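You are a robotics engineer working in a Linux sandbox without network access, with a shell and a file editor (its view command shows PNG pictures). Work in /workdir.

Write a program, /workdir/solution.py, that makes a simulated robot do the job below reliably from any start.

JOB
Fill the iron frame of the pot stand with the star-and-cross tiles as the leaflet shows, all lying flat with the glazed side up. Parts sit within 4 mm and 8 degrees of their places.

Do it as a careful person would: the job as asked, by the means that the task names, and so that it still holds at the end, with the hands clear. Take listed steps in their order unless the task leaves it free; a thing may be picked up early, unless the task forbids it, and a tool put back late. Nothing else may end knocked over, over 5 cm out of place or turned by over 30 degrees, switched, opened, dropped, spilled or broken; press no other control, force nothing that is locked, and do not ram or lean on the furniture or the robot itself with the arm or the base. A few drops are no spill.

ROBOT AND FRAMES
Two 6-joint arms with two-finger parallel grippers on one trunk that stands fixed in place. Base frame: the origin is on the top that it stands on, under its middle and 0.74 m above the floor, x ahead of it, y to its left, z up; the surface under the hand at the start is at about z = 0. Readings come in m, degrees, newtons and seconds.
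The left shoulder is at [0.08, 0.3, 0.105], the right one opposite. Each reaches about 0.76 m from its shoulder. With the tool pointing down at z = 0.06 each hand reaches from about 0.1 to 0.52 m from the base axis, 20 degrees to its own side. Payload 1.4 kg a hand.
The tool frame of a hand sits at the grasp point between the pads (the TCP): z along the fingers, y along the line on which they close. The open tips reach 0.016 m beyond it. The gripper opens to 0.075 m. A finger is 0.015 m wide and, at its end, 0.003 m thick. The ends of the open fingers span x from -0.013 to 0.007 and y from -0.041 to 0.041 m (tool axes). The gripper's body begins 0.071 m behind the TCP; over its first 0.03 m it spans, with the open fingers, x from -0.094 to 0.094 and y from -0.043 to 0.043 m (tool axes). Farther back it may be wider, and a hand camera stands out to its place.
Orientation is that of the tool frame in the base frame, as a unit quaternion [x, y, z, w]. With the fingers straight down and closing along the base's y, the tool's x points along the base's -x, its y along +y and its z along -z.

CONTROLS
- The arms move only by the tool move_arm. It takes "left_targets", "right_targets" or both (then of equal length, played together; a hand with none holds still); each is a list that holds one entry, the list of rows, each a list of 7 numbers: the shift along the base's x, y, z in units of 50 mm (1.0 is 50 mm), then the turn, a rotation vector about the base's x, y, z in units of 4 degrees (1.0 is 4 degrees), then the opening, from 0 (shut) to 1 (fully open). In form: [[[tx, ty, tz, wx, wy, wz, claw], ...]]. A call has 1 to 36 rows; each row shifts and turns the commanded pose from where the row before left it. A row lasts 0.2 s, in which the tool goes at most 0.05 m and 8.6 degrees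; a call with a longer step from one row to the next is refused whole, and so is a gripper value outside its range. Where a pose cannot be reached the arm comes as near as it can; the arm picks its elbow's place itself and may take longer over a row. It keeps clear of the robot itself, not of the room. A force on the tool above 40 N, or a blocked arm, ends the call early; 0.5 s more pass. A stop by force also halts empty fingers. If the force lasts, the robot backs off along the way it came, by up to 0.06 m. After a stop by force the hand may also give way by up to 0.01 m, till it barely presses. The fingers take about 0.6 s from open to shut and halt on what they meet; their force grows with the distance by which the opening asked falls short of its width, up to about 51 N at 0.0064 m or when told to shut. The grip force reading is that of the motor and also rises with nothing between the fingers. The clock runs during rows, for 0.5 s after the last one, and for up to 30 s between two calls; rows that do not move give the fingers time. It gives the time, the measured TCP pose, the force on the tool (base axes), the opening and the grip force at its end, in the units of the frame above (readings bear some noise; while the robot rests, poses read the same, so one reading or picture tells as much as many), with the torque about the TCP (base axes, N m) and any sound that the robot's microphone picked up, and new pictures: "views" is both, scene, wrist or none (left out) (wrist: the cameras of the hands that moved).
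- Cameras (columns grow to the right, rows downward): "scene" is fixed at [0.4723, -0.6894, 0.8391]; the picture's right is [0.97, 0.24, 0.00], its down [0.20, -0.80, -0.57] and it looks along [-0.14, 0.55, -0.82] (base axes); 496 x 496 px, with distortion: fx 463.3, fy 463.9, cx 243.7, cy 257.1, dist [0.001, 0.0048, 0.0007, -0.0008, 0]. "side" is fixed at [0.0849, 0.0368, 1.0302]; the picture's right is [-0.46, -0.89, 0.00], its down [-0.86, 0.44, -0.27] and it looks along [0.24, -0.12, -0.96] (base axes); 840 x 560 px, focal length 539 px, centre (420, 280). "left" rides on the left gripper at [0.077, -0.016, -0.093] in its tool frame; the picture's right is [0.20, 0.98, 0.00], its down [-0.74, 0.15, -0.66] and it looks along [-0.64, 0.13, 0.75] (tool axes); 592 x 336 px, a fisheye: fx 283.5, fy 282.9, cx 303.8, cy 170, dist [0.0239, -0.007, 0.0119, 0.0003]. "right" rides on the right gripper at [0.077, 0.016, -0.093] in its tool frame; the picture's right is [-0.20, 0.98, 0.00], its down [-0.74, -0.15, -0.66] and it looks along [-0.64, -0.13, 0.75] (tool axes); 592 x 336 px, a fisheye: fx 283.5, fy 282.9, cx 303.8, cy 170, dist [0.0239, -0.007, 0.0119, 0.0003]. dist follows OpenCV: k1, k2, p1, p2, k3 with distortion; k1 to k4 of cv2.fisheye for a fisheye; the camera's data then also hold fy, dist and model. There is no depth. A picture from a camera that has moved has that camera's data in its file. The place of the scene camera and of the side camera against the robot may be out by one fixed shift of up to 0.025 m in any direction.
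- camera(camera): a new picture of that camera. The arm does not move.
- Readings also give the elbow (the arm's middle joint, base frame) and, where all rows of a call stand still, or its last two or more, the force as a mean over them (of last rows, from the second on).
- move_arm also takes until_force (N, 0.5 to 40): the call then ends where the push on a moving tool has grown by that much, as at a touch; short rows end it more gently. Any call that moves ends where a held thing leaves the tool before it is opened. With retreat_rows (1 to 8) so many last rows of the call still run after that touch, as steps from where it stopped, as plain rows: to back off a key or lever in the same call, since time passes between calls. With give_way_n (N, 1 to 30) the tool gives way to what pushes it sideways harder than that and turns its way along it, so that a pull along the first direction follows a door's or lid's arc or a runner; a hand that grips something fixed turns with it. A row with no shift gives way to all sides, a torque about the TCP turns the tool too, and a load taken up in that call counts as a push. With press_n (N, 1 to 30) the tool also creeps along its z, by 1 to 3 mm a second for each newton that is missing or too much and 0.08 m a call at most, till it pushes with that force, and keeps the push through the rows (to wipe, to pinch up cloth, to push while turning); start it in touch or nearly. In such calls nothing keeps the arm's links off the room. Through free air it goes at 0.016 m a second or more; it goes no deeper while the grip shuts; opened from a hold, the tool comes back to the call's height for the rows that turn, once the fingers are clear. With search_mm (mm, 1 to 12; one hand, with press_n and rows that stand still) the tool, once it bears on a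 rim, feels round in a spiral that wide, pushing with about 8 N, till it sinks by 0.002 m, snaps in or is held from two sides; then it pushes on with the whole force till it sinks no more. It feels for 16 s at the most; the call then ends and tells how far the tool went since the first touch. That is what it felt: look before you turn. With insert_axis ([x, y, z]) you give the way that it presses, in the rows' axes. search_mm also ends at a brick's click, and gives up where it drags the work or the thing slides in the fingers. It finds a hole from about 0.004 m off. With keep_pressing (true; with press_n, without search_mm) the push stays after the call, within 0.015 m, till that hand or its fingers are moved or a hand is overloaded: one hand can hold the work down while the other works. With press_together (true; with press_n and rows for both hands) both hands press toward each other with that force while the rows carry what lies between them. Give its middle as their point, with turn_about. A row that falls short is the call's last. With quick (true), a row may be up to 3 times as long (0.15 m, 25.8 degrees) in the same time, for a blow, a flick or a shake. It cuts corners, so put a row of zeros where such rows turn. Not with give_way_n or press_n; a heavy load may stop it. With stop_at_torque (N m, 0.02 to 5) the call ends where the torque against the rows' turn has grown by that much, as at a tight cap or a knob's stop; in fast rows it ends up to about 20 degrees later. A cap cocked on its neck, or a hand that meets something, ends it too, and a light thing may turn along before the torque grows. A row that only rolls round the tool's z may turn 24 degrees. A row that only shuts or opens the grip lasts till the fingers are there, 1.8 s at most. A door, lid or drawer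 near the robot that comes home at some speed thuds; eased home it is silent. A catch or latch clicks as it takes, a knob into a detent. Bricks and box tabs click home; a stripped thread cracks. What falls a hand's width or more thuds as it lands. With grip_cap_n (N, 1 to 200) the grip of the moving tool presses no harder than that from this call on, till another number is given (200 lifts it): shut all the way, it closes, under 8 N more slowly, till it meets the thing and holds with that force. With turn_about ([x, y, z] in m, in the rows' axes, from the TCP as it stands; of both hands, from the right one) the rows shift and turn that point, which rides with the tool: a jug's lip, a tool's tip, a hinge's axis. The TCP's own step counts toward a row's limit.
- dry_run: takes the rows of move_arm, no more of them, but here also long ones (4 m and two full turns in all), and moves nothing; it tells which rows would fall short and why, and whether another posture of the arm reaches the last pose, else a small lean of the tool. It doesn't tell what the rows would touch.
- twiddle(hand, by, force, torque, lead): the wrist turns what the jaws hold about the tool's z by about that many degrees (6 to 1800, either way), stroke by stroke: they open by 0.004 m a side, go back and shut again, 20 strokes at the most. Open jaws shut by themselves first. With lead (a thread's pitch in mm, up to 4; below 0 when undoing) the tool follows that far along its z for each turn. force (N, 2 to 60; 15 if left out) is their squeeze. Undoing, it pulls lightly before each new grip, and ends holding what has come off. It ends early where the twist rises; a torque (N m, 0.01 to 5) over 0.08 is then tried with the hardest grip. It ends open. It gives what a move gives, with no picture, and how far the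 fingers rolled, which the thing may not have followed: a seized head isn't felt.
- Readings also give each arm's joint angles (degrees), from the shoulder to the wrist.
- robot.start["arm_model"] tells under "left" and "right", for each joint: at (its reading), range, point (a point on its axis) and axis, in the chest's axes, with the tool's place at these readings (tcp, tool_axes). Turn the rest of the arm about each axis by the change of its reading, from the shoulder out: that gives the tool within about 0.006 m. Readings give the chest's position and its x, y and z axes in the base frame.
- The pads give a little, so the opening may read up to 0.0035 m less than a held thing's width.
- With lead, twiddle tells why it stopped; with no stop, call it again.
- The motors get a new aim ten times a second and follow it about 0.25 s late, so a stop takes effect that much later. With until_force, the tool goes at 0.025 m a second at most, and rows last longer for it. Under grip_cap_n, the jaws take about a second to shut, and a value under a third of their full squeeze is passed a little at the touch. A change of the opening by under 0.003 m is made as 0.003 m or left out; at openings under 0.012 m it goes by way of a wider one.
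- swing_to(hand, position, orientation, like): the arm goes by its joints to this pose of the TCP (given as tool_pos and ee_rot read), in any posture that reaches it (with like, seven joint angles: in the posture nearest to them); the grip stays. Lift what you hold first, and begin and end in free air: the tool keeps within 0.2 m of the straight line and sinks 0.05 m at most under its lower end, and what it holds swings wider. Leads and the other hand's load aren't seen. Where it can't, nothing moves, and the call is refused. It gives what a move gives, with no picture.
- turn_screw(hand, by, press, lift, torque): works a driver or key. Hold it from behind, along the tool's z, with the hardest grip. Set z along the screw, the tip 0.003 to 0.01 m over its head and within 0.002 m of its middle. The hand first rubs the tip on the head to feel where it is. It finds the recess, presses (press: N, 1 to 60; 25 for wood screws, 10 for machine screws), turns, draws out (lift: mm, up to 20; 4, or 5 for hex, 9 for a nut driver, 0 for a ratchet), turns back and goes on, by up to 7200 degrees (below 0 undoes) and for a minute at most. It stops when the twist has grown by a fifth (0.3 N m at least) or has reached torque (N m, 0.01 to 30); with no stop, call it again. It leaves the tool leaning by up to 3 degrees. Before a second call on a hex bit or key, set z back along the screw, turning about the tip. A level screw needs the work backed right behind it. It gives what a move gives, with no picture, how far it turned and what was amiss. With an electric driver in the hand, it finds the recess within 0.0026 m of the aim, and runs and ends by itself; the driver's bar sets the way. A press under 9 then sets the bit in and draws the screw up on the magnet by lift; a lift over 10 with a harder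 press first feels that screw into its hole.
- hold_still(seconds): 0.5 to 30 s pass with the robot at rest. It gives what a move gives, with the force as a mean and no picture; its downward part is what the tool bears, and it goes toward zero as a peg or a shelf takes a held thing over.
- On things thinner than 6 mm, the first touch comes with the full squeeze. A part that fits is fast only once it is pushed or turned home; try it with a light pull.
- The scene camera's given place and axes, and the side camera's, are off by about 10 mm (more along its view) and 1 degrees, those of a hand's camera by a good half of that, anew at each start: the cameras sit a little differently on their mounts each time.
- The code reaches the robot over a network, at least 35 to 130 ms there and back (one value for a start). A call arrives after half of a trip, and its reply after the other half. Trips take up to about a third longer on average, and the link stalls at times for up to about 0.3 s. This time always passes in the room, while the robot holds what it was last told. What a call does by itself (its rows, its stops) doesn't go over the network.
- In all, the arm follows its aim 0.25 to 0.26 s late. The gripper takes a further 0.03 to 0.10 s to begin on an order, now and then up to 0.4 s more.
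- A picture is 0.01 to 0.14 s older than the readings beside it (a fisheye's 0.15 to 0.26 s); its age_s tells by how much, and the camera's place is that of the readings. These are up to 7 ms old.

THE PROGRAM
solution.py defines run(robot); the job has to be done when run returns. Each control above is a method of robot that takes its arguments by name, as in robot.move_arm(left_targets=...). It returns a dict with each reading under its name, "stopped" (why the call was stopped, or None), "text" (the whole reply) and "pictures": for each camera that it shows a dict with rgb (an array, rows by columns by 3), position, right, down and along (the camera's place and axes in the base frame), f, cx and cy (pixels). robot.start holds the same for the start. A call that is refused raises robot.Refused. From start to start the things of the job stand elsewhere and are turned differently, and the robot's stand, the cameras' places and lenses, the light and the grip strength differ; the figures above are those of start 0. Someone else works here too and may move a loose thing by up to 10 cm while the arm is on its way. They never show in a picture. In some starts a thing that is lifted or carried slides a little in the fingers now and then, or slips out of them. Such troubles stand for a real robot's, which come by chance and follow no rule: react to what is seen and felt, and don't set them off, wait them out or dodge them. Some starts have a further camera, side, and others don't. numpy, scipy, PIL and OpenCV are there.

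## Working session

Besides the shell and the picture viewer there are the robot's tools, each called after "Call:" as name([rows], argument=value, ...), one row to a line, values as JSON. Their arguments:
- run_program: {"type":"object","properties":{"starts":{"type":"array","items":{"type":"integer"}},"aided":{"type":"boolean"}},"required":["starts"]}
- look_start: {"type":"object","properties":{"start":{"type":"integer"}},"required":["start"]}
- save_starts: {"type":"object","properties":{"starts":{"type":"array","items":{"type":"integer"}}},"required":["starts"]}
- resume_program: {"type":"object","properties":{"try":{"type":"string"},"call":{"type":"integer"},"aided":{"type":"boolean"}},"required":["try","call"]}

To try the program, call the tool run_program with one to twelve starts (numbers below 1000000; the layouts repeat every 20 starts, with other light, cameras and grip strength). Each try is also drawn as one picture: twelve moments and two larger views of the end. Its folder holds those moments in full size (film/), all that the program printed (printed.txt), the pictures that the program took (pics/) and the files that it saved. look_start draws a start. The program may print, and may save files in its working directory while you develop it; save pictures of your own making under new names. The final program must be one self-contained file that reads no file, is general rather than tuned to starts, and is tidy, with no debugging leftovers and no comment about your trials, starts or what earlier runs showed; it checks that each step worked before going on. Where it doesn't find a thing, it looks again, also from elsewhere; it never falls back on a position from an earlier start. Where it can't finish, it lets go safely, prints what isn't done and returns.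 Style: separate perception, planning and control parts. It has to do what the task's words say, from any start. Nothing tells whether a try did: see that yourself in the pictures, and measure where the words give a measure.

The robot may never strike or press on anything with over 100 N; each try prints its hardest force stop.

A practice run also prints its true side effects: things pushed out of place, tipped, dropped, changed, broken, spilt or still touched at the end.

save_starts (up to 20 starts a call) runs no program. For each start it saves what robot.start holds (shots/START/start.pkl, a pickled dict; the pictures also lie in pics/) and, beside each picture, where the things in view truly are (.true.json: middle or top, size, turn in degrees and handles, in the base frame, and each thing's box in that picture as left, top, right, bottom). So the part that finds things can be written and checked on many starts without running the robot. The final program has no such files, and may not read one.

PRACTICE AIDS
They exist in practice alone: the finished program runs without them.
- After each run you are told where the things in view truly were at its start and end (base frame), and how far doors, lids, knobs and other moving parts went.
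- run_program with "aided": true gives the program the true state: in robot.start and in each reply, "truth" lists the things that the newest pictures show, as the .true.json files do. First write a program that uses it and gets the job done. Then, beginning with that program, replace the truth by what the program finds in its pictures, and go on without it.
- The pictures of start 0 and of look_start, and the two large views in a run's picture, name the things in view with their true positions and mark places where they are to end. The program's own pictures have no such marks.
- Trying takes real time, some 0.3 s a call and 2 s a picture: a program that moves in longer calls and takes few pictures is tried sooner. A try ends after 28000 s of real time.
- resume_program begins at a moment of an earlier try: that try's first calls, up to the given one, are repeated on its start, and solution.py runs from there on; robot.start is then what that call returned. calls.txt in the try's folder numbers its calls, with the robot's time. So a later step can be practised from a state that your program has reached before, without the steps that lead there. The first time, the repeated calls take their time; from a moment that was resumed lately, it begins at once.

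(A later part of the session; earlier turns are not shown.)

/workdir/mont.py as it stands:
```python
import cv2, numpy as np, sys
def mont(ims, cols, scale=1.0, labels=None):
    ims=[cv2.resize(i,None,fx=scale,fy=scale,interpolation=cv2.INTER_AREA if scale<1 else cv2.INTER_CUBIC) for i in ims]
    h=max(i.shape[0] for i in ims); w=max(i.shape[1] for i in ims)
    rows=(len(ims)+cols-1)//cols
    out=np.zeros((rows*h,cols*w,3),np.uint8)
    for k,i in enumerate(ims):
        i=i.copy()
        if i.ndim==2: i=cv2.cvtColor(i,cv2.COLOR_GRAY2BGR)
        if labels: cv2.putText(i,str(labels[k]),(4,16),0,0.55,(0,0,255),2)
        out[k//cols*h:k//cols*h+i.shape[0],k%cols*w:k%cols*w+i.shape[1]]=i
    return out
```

View /workdir/v/leaf0.png

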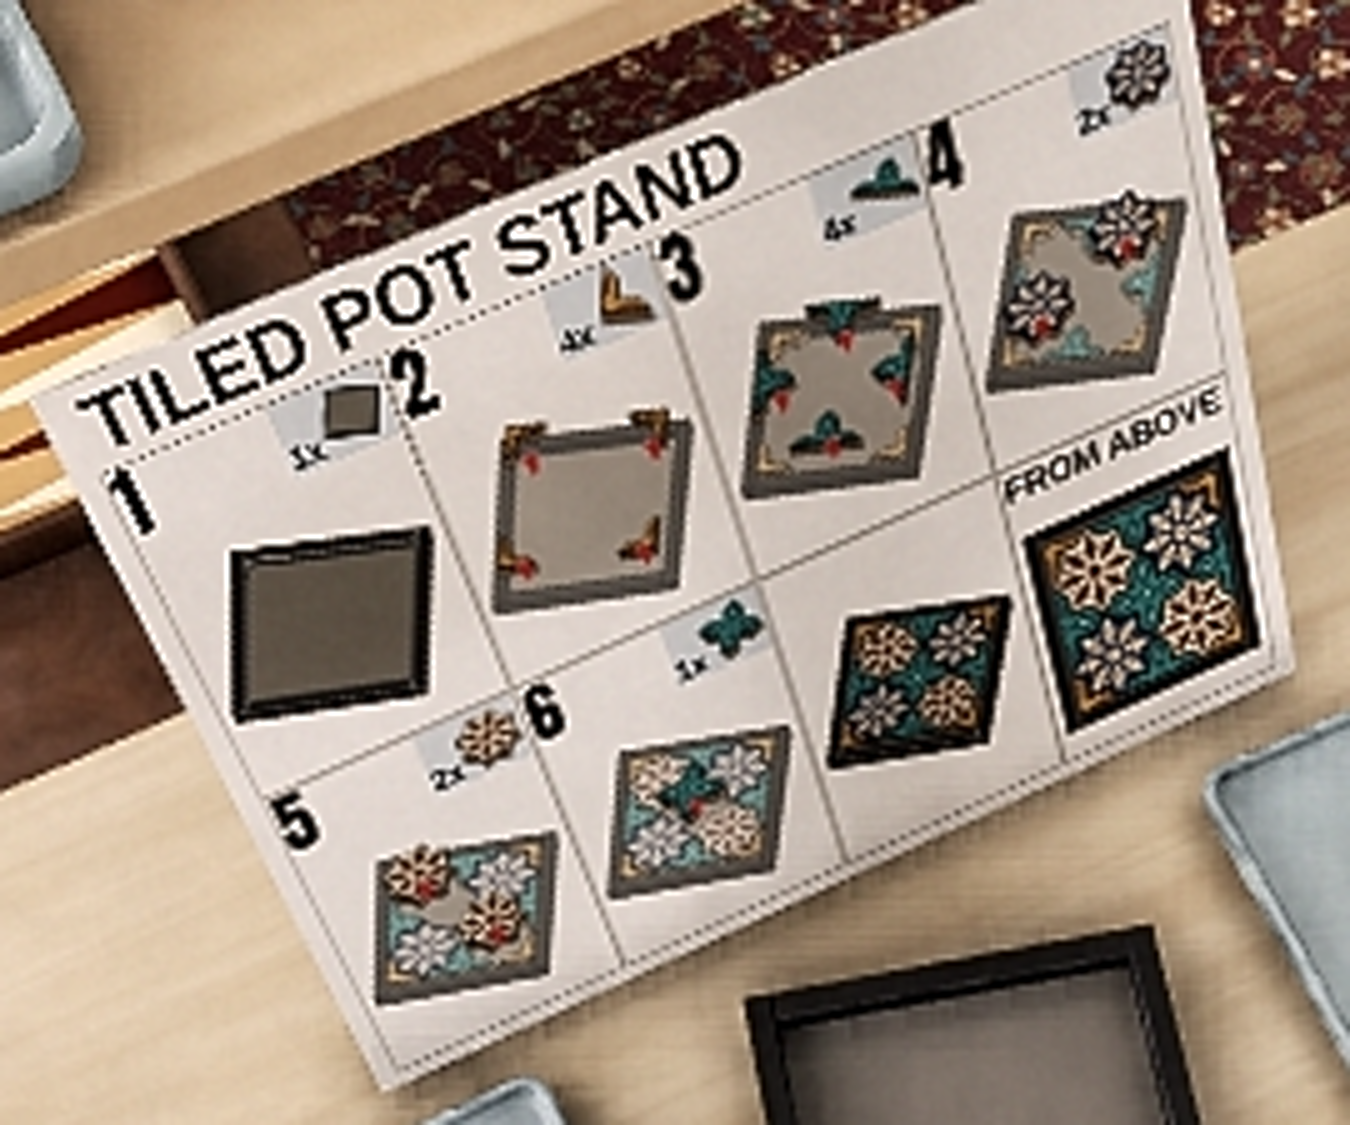

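View /workdir/v/sides_a.png

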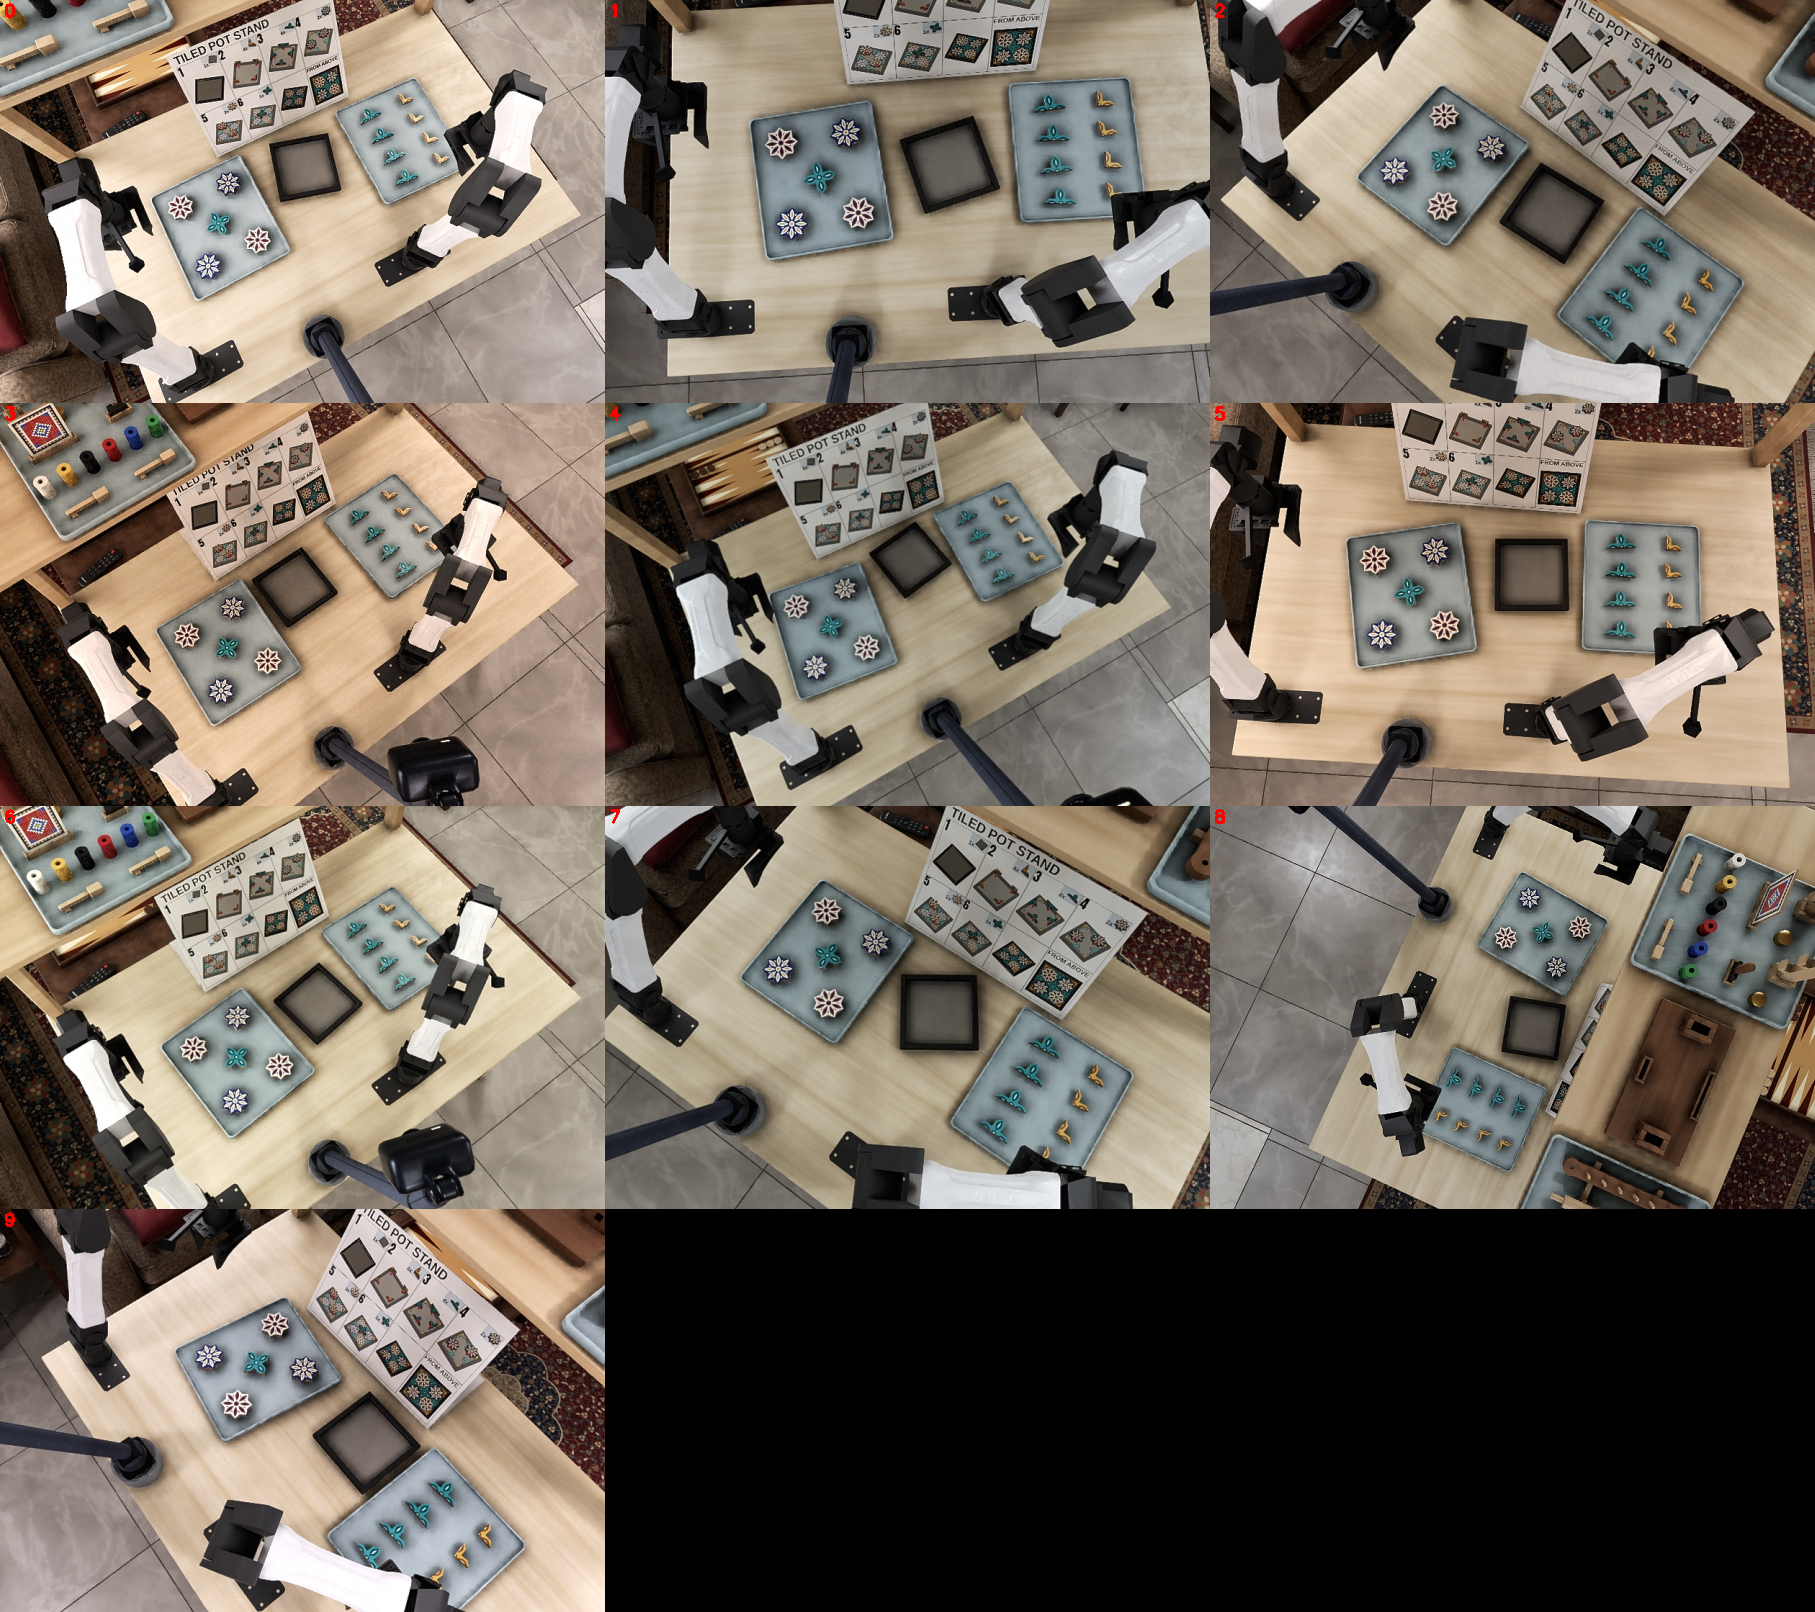

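View /workdir/v/scenes.png

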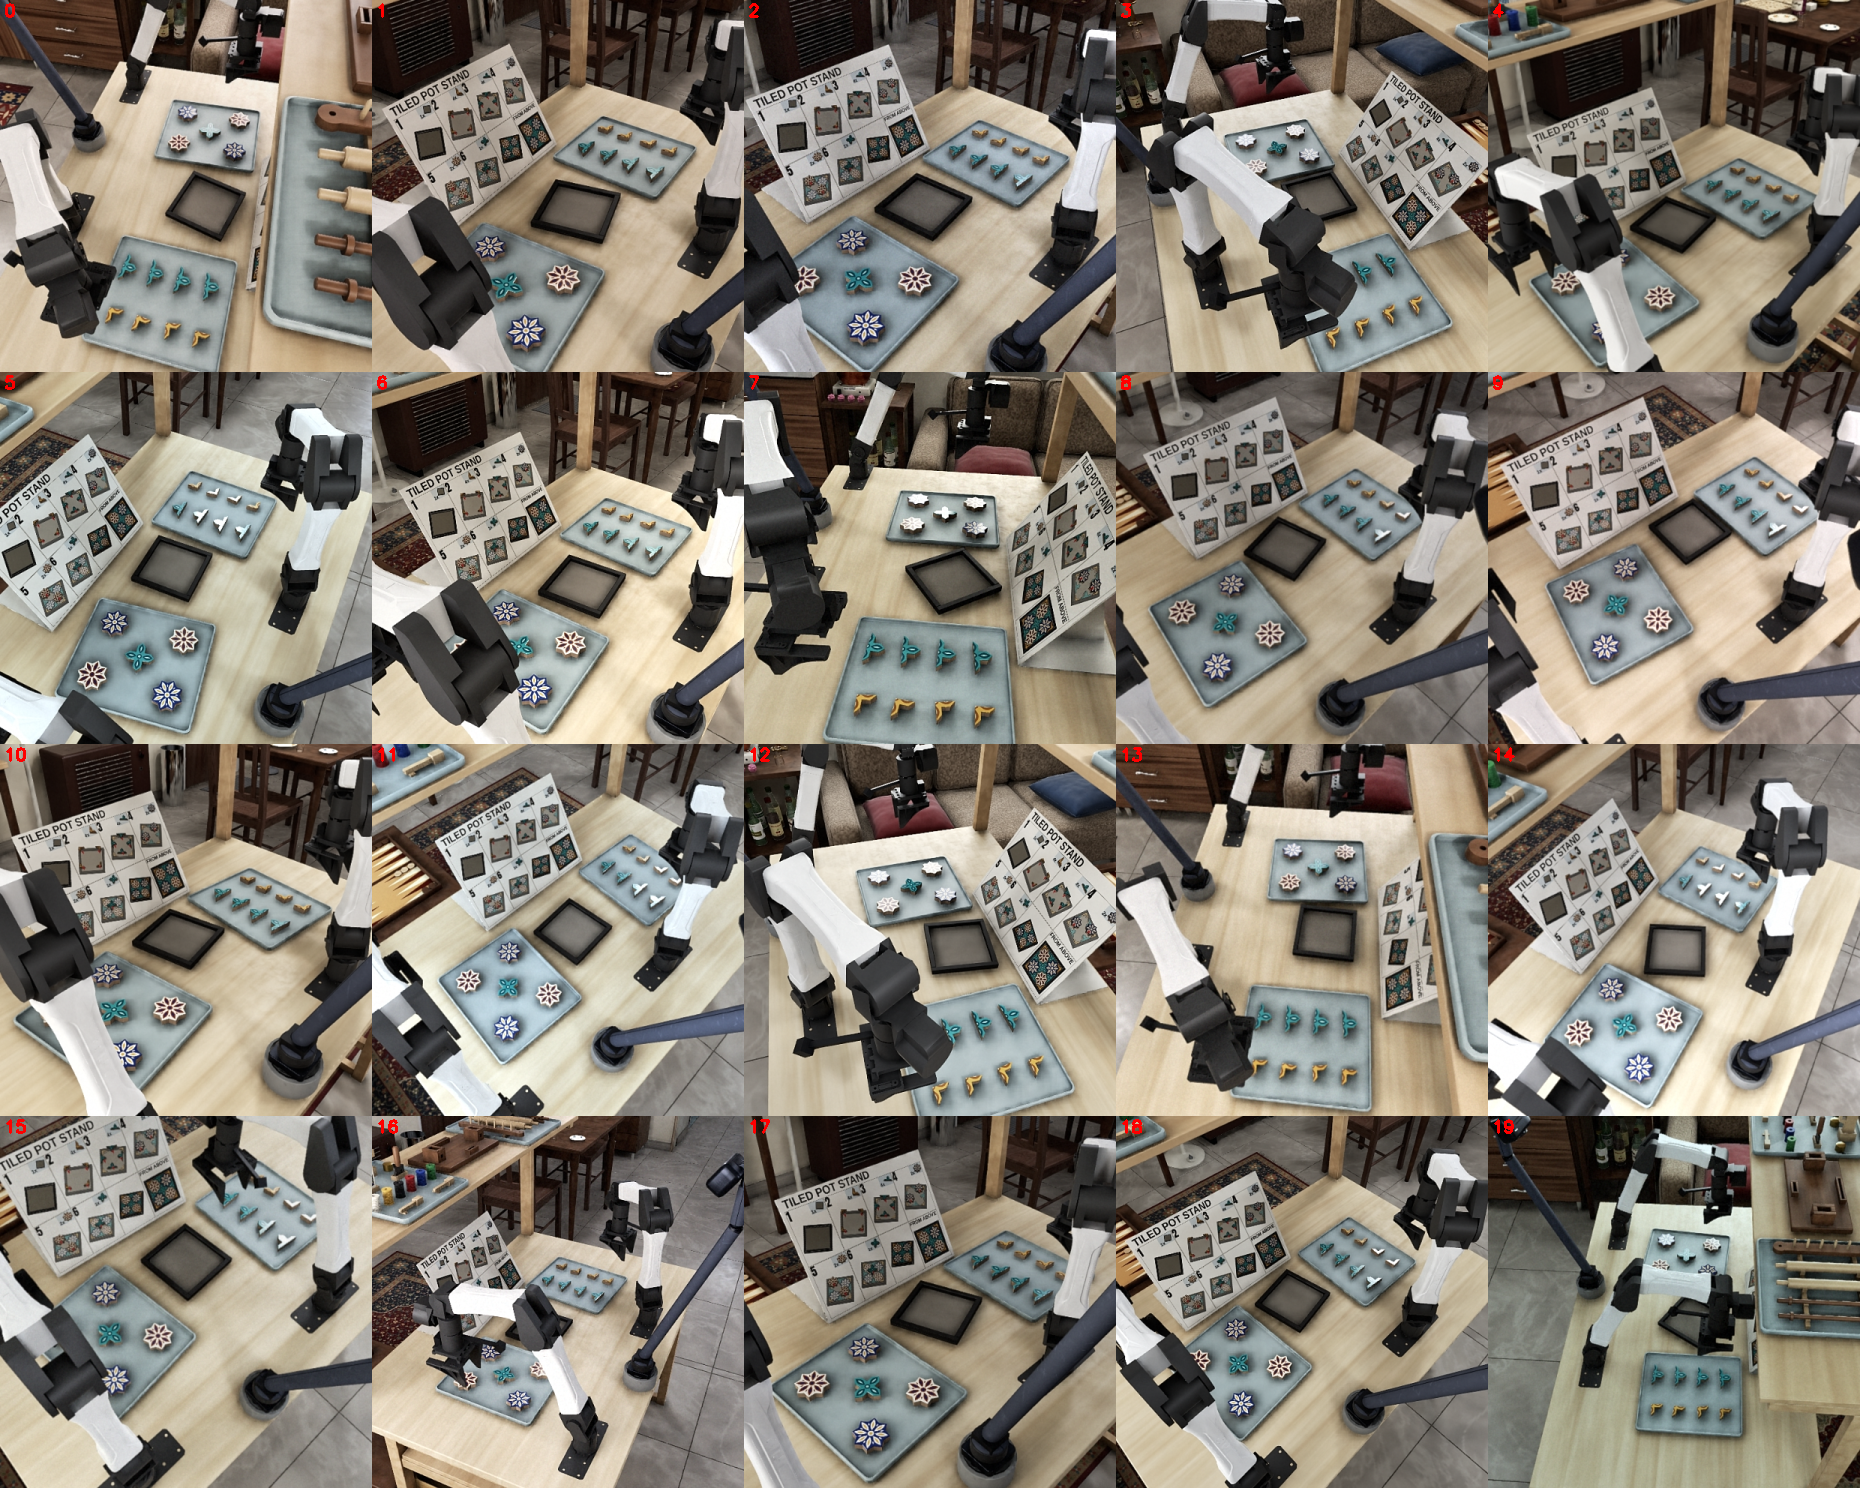

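```bash
cd /workdir; cat > tab.py <<'E'
import json,glob,pickle,numpy as np
for s in range(20):
    th={}
    for f in glob.glob(f'shots/{s}/pics/*.true.json'):
        for t in json.load(open(f))['things']:
            th[(t['name'],tuple(t['centre']))]=t
    st=pickle.load(open(f'shots/{s}/start.pkl','rb'))
    print(s,'L',st['left_tool_pos'],'R',st['right_tool_pos'],list(st['pictures']),len(th))
    print('   ',' | '.join(f"{k[0].split()[0]}{k[0].split()[-1][:2]} {k[1][0]:.3f},{k[1][1]:.3f},{k[1][2]:.3f} y{t['yaw']:.0f} s{t['size'][0]}" for k,t in sorted(th.items()) if 'tray' in k[0] or 'frame' in k[0]))
    if s<4:
        for k,t in sorted(th.items()): print('        ',k,t['yaw'],t['size'])
    print('    cams',{c:(p['position'].round(2).tolist(),p['rgb'].shape[:2],p['f']) for c,p in st['pictures'].items() if c in('scene','side')}, st['pictures']['left']['f'],st['pictures']['left']['cx'],st['pictures']['left']['rgb'].shape)
E
python3 tab.py
```

```text
0 L [0.3975, 0.2942, 0.117] R [0.1799, -0.5295, 0.1246] ['scene', 'right', 'left', 'side'] 16
    edgetr 0.364,-0.446,0.007 y-92 s0.27 | ironfr 0.412,-0.163,0.009 y-106 s0.169 | startr 0.372,0.112,0.007 y-89 s0.27
         ('blue star tile', (0.282, 0.18, 0.014)) -98.0 [0.07, 0.07, 0.016]
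         ('blue star tile', (0.461, 0.044, 0.014)) -84.0 [0.07, 0.07, 0.016]
         ('cream star tile', (0.285, 0.04, 0.014)) -77.0 [0.07, 0.07, 0.016]
         ('cream star tile', (0.458, 0.184, 0.014)) -91.0 [0.07, 0.07, 0.016]
         ('edge tile tray', (0.364, -0.446, 0.007)) -92.0 [0.27, 0.31, 0.014]
         ('iron tile frame', (0.412, -0.163, 0.009)) -106.0 [0.169, 0.169, 0.018]
         ('star tile tray', (0.372, 0.112, 0.007)) -89.0 [0.27, 0.31, 0.014]
         ('teal cross tile', (0.372, 0.112, 0.014)) -84.0 [0.07, 0.07, 0.016]
         ('teal edge tile', (0.264, -0.394, 0.014)) -96.0 [0.069, 0.035, 0.016]
         ('teal edge tile', (0.333, -0.394, 0.014)) -89.0 [0.069, 0.035, 0.016]
         ('teal edge tile', (0.402, -0.398, 0.014)) -94.0 [0.069, 0.035, 0.016]
         ('teal edge tile', (0.471, -0.398, 0.014)) -87.0 [0.069, 0.035, 0.016]
         ('yellow corner tile', (0.266, -0.515, 0.014)) -88.0 [0.034, 0.034, 0.016]
         ('yellow corner tile', (0.331, -0.52, 0.014)) -98.0 [0.034, 0.034, 0.016]
         ('yellow corner tile', (0.404, -0.517, 0.014)) -83.0 [0.034, 0.034, 0.016]
         ('yellow corner tile', (0.469, -0.522, 0.014)) -92.0 [0.034, 0.034, 0.016]
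    cams {'scene': ([0.47, -0.69, 0.84], (496, 496), 463.3), 'side': ([0.08, 0.04, 1.03], (560, 840), 539.3)} 283.5 303.8 (336, 592, 3)
1 L [0.398, 0.2945, 0.1222] R [0.1583, -0.5383, 0.1261] ['scene', 'right', 'left', 'side'] 16
    edgetr 0.375,-0.500,0.007 y-90 s0.27 | ironfr 0.355,-0.223,0.009 y-75 s0.169 | startr 0.340,0.055,0.007 y-84 s0.27
         ('blue star tile', (0.245, 0.115, 0.014)) -93.0 [0.07, 0.07, 0.016]
         ('blue star tile', (0.435, -0.005, 0.014)) -79.0 [0.07, 0.07, 0.016]
         ('cream star tile', (0.26, -0.024, 0.014)) -72.0 [0.07, 0.07, 0.016]
         ('cream star tile', (0.42, 0.134, 0.014)) -86.0 [0.07, 0.07, 0.016]
         ('edge tile tray', (0.375, -0.5, 0.007)) -90.0 [0.27, 0.31, 0.014]
         ('iron tile frame', (0.355, -0.223, 0.009)) -75.0 [0.169, 0.169, 0.018]
         ('star tile tray', (0.34, 0.055, 0.007)) -84.0 [0.27, 0.31, 0.014]
         ('teal cross tile', (0.34, 0.055, 0.014)) -79.0 [0.07, 0.07, 0.016]
         ('teal edge tile', (0.273, -0.451, 0.014)) -94.0 [0.069, 0.035, 0.016]
         ('teal edge tile', (0.342, -0.449, 0.014)) -87.0 [0.069, 0.035, 0.016]
         ('teal edge tile', (0.411, -0.451, 0.014)) -92.0 [0.069, 0.035, 0.016]
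         ('teal edge tile', (0.48, -0.448, 0.014)) -85.0 [0.069, 0.035, 0.016]
         ('yellow corner tile', (0.279, -0.571, 0.014)) -86.0 [0.034, 0.034, 0.016]
         ('yellow corner tile', (0.344, -0.574, 0.014)) -96.0 [0.034, 0.034, 0.016]
         ('yellow corner tile', (0.416, -0.57, 0.014)) -81.0 [0.034, 0.034, 0.016]
         ('yellow corner tile', (0.482, -0.573, 0.014)) -90.0 [0.034, 0.034, 0.016]
    cams {'scene': ([-0.08, 0.48, 0.75], (496, 496), 618.1), 'side': ([0.11, -0.12, 1.08], (560, 840), 690.4)} 283.5 303.8 (336, 592, 3)
2 L [0.3976, 0.2945, 0.1218] R [0.1584, -0.5384, 0.1262] ['scene', 'right', 'left', 'side'] 16
    edgetr 0.375,-0.500,0.007 y-90 s0.27 | ironfr 0.396,-0.223,0.009 y-85 s0.169 | startr 0.337,0.045,0.007 y-88 s0.27
         ('blue star tile', (0.246, 0.112, 0.014)) -97.0 [0.07, 0.07, 0.016]
         ('blue star tile', (0.427, -0.022, 0.014)) -83.0 [0.07, 0.07, 0.016]
         ('cream star tile', (0.251, -0.028, 0.014)) -76.0 [0.07, 0.07, 0.016]
         ('cream star tile', (0.422, 0.118, 0.014)) -90.0 [0.07, 0.07, 0.016]
         ('edge tile tray', (0.375, -0.5, 0.007)) -90.0 [0.27, 0.31, 0.014]
         ('iron tile frame', (0.396, -0.223, 0.009)) -85.0 [0.169, 0.169, 0.018]
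         ('star tile tray', (0.337, 0.045, 0.007)) -88.0 [0.27, 0.31, 0.014]
         ('teal cross tile', (0.337, 0.045, 0.014)) -83.0 [0.07, 0.07, 0.016]
         ('teal edge tile', (0.273, -0.451, 0.014)) -94.0 [0.069, 0.035, 0.016]
         ('teal edge tile', (0.342, -0.449, 0.014)) -87.0 [0.069, 0.035, 0.016]
         ('teal edge tile', (0.411, -0.451, 0.014)) -92.0 [0.069, 0.035, 0.016]
         ('teal edge tile', (0.48, -0.448, 0.014)) -85.0 [0.069, 0.035, 0.016]
         ('yellow corner tile', (0.279, -0.571, 0.014)) -86.0 [0.034, 0.034, 0.016]
         ('yellow corner tile', (0.344, -0.574, 0.014)) -96.0 [0.034, 0.034, 0.016]
         ('yellow corner tile', (0.416, -0.57, 0.014)) -81.0 [0.034, 0.034, 0.016]
         ('yellow corner tile', (0.482, -0.573, 0.014)) -90.0 [0.034, 0.034, 0.016]
    cams {'scene': ([-0.15, 0.43, 0.75], (496, 496), 631.5), 'side': ([0.09, -0.36, 1.06], (560, 840), 680.8)} 283.5 303.8 (336, 592, 3)
3 L [0.3983, 0.2953, 0.123] R [0.1621, -0.5375, 0.1248] ['scene', 'right', 'left', 'side'] 16
    edgetr 0.375,-0.500,0.007 y-90 s0.27 | ironfr 0.405,-0.176,0.009 y-90 s0.169 | startr 0.365,0.070,0.007 y-92 s0.27
         ('blue star tile', (0.28, 0.144, 0.014)) -101.0 [0.07, 0.07, 0.016]
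         ('blue star tile', (0.45, -0.003, 0.014)) -87.0 [0.07, 0.07, 0.016]
         ('cream star tile', (0.274, 0.004, 0.014)) -80.0 [0.07, 0.07, 0.016]
         ('cream star tile', (0.456, 0.137, 0.014)) -94.0 [0.07, 0.07, 0.016]
         ('edge tile tray', (0.375, -0.5, 0.007)) -90.0 [0.27, 0.31, 0.014]
         ('iron tile frame', (0.405, -0.176, 0.009)) -90.0 [0.169, 0.169, 0.018]
         ('star tile tray', (0.365, 0.07, 0.007)) -92.0 [0.27, 0.31, 0.014]
         ('teal cross tile', (0.365, 0.07, 0.014)) -87.0 [0.07, 0.07, 0.016]
         ('teal edge tile', (0.273, -0.451, 0.014)) -94.0 [0.069, 0.035, 0.016]
         ('teal edge tile', (0.342, -0.449, 0.014)) -87.0 [0.069, 0.035, 0.016]
         ('teal edge tile', (0.411, -0.451, 0.014)) -92.0 [0.069, 0.035, 0.016]
         ('teal edge tile', (0.48, -0.448, 0.014)) -85.0 [0.069, 0.035, 0.016]
         ('yellow corner tile', (0.279, -0.571, 0.014)) -86.0 [0.034, 0.034, 0.016]
         ('yellow corner tile', (0.344, -0.574, 0.014)) -96.0 [0.034, 0.034, 0.016]
         ('yellow corner tile', (0.416, -0.57, 0.014)) -81.0 [0.034, 0.034, 0.016]
         ('yellow corner tile', (0.482, -0.573, 0.014)) -90.0 [0.034, 0.034, 0.016]
    cams {'scene': ([0.1, -0.82, 0.77], (496, 496), 484.4), 'side': ([-0.06, 0.15, 1.36], (560, 840), 735.6)} 283.5 303.8 (336, 592, 3)
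4 L [0.398, 0.2942, 0.1175] R [0.1963, -0.5229, 0.1245] ['scene', 'right', 'left', 'side'] 16
    edgetr 0.357,-0.398,0.007 y-92 s0.27 | ironfr 0.419,-0.142,0.009 y-81 s0.169 | startr 0.342,0.141,0.007 y-97 s0.27
    cams {'scene': ([-0.34, 0.66, 0.87], (496, 496), 682.8), 'side': ([0.05, 0.08, 0.99], (560, 840), 510.8)} 283.5 303.8 (336, 592, 3)
5 L [0.3978, 0.2942, 0.1175] R [0.1585, -0.5385, 0.1246] ['scene', 'right', 'left', 'side'] 16
    edgetr 0.375,-0.500,0.007 y-90 s0.27 | ironfr 0.388,-0.245,0.009 y-87 s0.169 | startr 0.327,0.031,0.007 y-78 s0.27
    cams {'scene': ([0.06, 0.36, 0.92], (496, 496), 549.2), 'side': ([0.1, -0.22, 1.09], (560, 840), 658.2)} 283.5 303.8 (336, 592, 3)
6 L [0.3942, 0.2943, 0.1188] R [0.1581, -0.538, 0.1249] ['scene', 'right', 'left', 'side'] 16
    edgetr 0.375,-0.500,0.007 y-90 s0.27 | ironfr 0.352,-0.227,0.009 y-83 s0.169 | startr 0.346,0.035,0.007 y-86 s0.27
    cams {'scene': ([-0.07, 0.48, 0.75], (496, 496), 570.9), 'side': ([-0.11, 0.17, 1.34], (560, 840), 758.0)} 283.5 303.8 (336, 592, 3)
7 L [0.3979, 0.2939, 0.1176] R [0.1585, -0.5385, 0.1247] ['scene', 'right', 'left', 'side'] 16
    edgetr 0.375,-0.500,0.007 y-90 s0.27 | ironfr 0.410,-0.218,0.009 y-56 s0.169 | startr 0.375,0.060,0.007 y-90 s0.27
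    cams {'scene': ([0.42, -0.93, 0.63], (496, 496), 516.9), 'side': ([0.12, -0.33, 1.06], (560, 840), 688.2)} 283.5 303.8 (336, 592, 3)
8 L [0.3983, 0.2949, 0.1143] R [0.1579, -0.5381, 0.1247] ['scene', 'right', 'left', 'side'] 16
    edgetr 0.375,-0.500,0.007 y-90 s0.27 | ironfr 0.420,-0.218,0.009 y-75 s0.169 | startr 0.328,0.055,0.007 y-96 s0.27
    cams {'scene': ([-0.14, 0.28, 0.88], (496, 496), 533.1), 'side': ([0.38, -0.25, 1.44], (560, 840), 650.9)} 283.5 303.8 (336, 592, 3)
9 L [0.3977, 0.2942, 0.1172] R [0.1583, -0.539, 0.1251] ['scene', 'right', 'left', 'side'] 16
    edgetr 0.375,-0.500,0.007 y-90 s0.27 | ironfr 0.420,-0.263,0.009 y-90 s0.169 | startr 0.342,0.039,0.007 y-98 s0.27
    cams {'scene': ([-0.13, 0.22, 0.91], (496, 496), 539.9), 'side': ([0.1, -0.46, 1.03], (560, 840), 674.9)} 283.5 303.8 (336, 592, 3)
10 L [0.3976, 0.2945, 0.1224] R [0.1901, -0.525, 0.125] ['scene', 'right', 'left', 'side'] 16
    edgetr 0.363,-0.408,0.007 y-96 s0.27 | ironfr 0.416,-0.144,0.009 y-78 s0.169 | startr 0.333,0.131,0.007 y-83 s0.27
    cams {'scene': ([-0.17, 0.46, 0.68], (496, 496), 563.0), 'side': ([0.1, -0.31, 1.02], (560, 840), 641.0)} 283.5 303.8 (336, 592, 3)
11 L [0.3976, 0.2943, 0.1177] R [0.158, -0.538, 0.125] ['scene', 'right', 'left', 'side'] 16
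    edgetr 0.315,-0.506,0.007 y-92 s0.27 | ironfr 0.318,-0.193,0.009 y-85 s0.169 | startr 0.307,0.071,0.007 y-94 s0.27
    cams {'scene': ([-0.08, 0.27, 0.93], (496, 496), 491.1), 'side': ([0.43, -0.19, 1.08], (560, 840), 725.2)} 283.5 303.8 (336, 592, 3)
12 L [0.3955, 0.295, 0.1185] R [0.1591, -0.5379, 0.1249] ['scene', 'right', 'left', 'side'] 16
    edgetr 0.373,-0.499,0.007 y-90 s0.27 | ironfr 0.437,-0.207,0.009 y-99 s0.169 | startr 0.375,0.060,0.007 y-90 s0.27
    cams {'scene': ([0.15, -0.85, 0.75], (496, 496), 495.9), 'side': ([0.21, -0.01, 1.08], (560, 840), 478.4)} 283.5 303.8 (336, 592, 3)
13 L [0.3975, 0.2941, 0.1175] R [0.1862, -0.5274, 0.1246] ['scene', 'right', 'left', 'side'] 16
    edgetr 0.375,-0.450,0.007 y-90 s0.27 | ironfr 0.406,-0.131,0.009 y-92 s0.169 | startr 0.367,0.116,0.007 y-87 s0.27
    cams {'scene': ([0.4, -0.69, 0.86], (496, 496), 466.5), 'side': ([0.07, -0.04, 1.04], (560, 840), 639.6)} 283.5 303.8 (336, 592, 3)
14 L [0.3968, 0.2947, 0.1138] R [0.1584, -0.5386, 0.1248] ['scene', 'right', 'left', 'side'] 16
    edgetr 0.318,-0.504,0.007 y-94 s0.27 | ironfr 0.312,-0.210,0.009 y-64 s0.169 | startr 0.306,0.061,0.007 y-90 s0.27
    cams {'scene': ([0.02, 0.35, 0.92], (496, 496), 511.6), 'side': ([0.2, -0.24, 1.09], (560, 840), 609.8)} 283.5 303.8 (336, 592, 3)
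15 L [0.3957, 0.2939, 0.1233] R [0.3977, -0.2951, 0.1247] ['scene', 'right', 'left', 'side'] 16
    edgetr 0.357,-0.402,0.007 y-90 s0.27 | ironfr 0.378,-0.119,0.009 y-86 s0.169 | startr 0.338,0.159,0.007 y-83 s0.27
    cams {'scene': ([-0.04, 0.32, 0.87], (496, 496), 539.4), 'side': ([-0.07, -0.35, 1.32], (560, 840), 769.3)} 283.5 303.8 (336, 592, 3)
16 L [0.3973, 0.2947, 0.1175] R [0.2088, -0.5147, 0.125] ['scene', 'right', 'left', 'side'] 16
    edgetr 0.365,-0.401,0.007 y-96 s0.27 | ironfr 0.374,-0.090,0.009 y-92 s0.169 | startr 0.368,0.170,0.007 y-91 s0.27
    cams {'scene': ([-0.2, 1.14, 1.1], (496, 496), 682.8), 'side': ([0.14, -0.17, 1.04], (560, 840), 660.3)} 283.5 303.8 (336, 592, 3)
17 L [0.3967, 0.2943, 0.1172] R [0.1582, -0.5386, 0.1249] ['scene', 'right', 'left', 'side'] 16
    edgetr 0.329,-0.499,0.007 y-90 s0.27 | ironfr 0.357,-0.225,0.009 y-67 s0.169 | startr 0.274,0.050,0.007 y-86 s0.27
    cams {'scene': ([-0.26, 0.38, 0.77], (496, 496), 639.9), 'side': ([0.34, 0.35, 1.35], (560, 840), 769.3)} 283.5 303.8 (336, 592, 3)
18 L [0.3984, 0.2942, 0.1167] R [0.1959, -0.5229, 0.1247] ['scene', 'right', 'left', 'side'] 16
    edgetr 0.355,-0.397,0.007 y-91 s0.27 | ironfr 0.380,-0.120,0.009 y-79 s0.169 | startr 0.322,0.140,0.007 y-87 s0.27
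    cams {'scene': ([-0.06, 0.3, 0.88], (496, 496), 461.0), 'side': ([0.42, -0.04, 1.03], (560, 840), 587.3)} 283.5 303.8 (336, 592, 3)
19 L [0.3974, 0.2942, 0.1176] R [0.3981, -0.2942, 0.125] ['scene', 'right', 'left', 'side'] 16
    edgetr 0.375,-0.400,0.007 y-90 s0.27 | ironfr 0.367,-0.121,0.009 y-122 s0.169 | startr 0.330,0.171,0.007 y-95 s0.27
    cams {'scene': ([0.38, -1.18, 1.39], (496, 496), 682.8), 'side': ([0.12, 0.19, 0.99], (560, 840), 451.6)} 283.5 303.8 (336, 592, 3)
```

Call:
look_start(start=1)

```text
time: 0.0
left_tool_pos: [0.398, 0.2945, 0.1222]
left_ee_rot: [-0.002, 1.0, -0.005, -0.001]
left_ft_force: [-0.3, -0.6, 1.5]
left_ft_torque: [-0.02, 0.0, -0.01]
left_gripper_width: 0.0749
left_grip_force: 0.0
left_joint angles: [0.5, 24.8, 0.0, 75.0, 80.3, 89.4, 0.7]
left_elbow: [0.1907, 0.2991, 0.345]
right_tool_pos: [0.1583, -0.5383, 0.1261]
right_ee_rot: [0.004, 1.0, 0.004, -0.007]
right_ft_force: [0.5, -0.7, -0.6]
right_ft_torque: [0.0, -0.03, -0.01]
right_gripper_width: 0.0749
right_grip_force: 0.0
right_joint angles: [-58.9, 1.9, 0.0, 102.6, 76.2, 90.5, -58.5]
right_elbow: [0.075, -0.3251, 0.3691]
chest position: [0.0, 0.0001, 0.105]
chest axes: [[1.0, 0.0, 0.0], [0.0, 1.0, 0.0], [0.0, 0.0, 1.0]]
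pictures: runs/002_start1/pics/000_scene.png, runs/002_start1/pics/000_right.png, runs/002_start1/pics/000_left.png, runs/002_start1/pics/000_side.png
```

```bash
cd /workdir; python3 -c "
from mont import *
ims=[cv2.imread(f'shots/{s}/pics/000_{c}.png') for s in (0,1,15,19,16,7) for c in ('left','right')]
cv2.imwrite('v/hands.png',mont(ims,3,1.0))
im=cv2.imread('shots/1/pics/000_side.png')
cv2.imwrite('v/z1.png',cv2.resize(im[0:380,180:780],None,fx=3,fy=3,interpolation=cv2.INTER_CUBIC))
"
```

```text
(no output)
```

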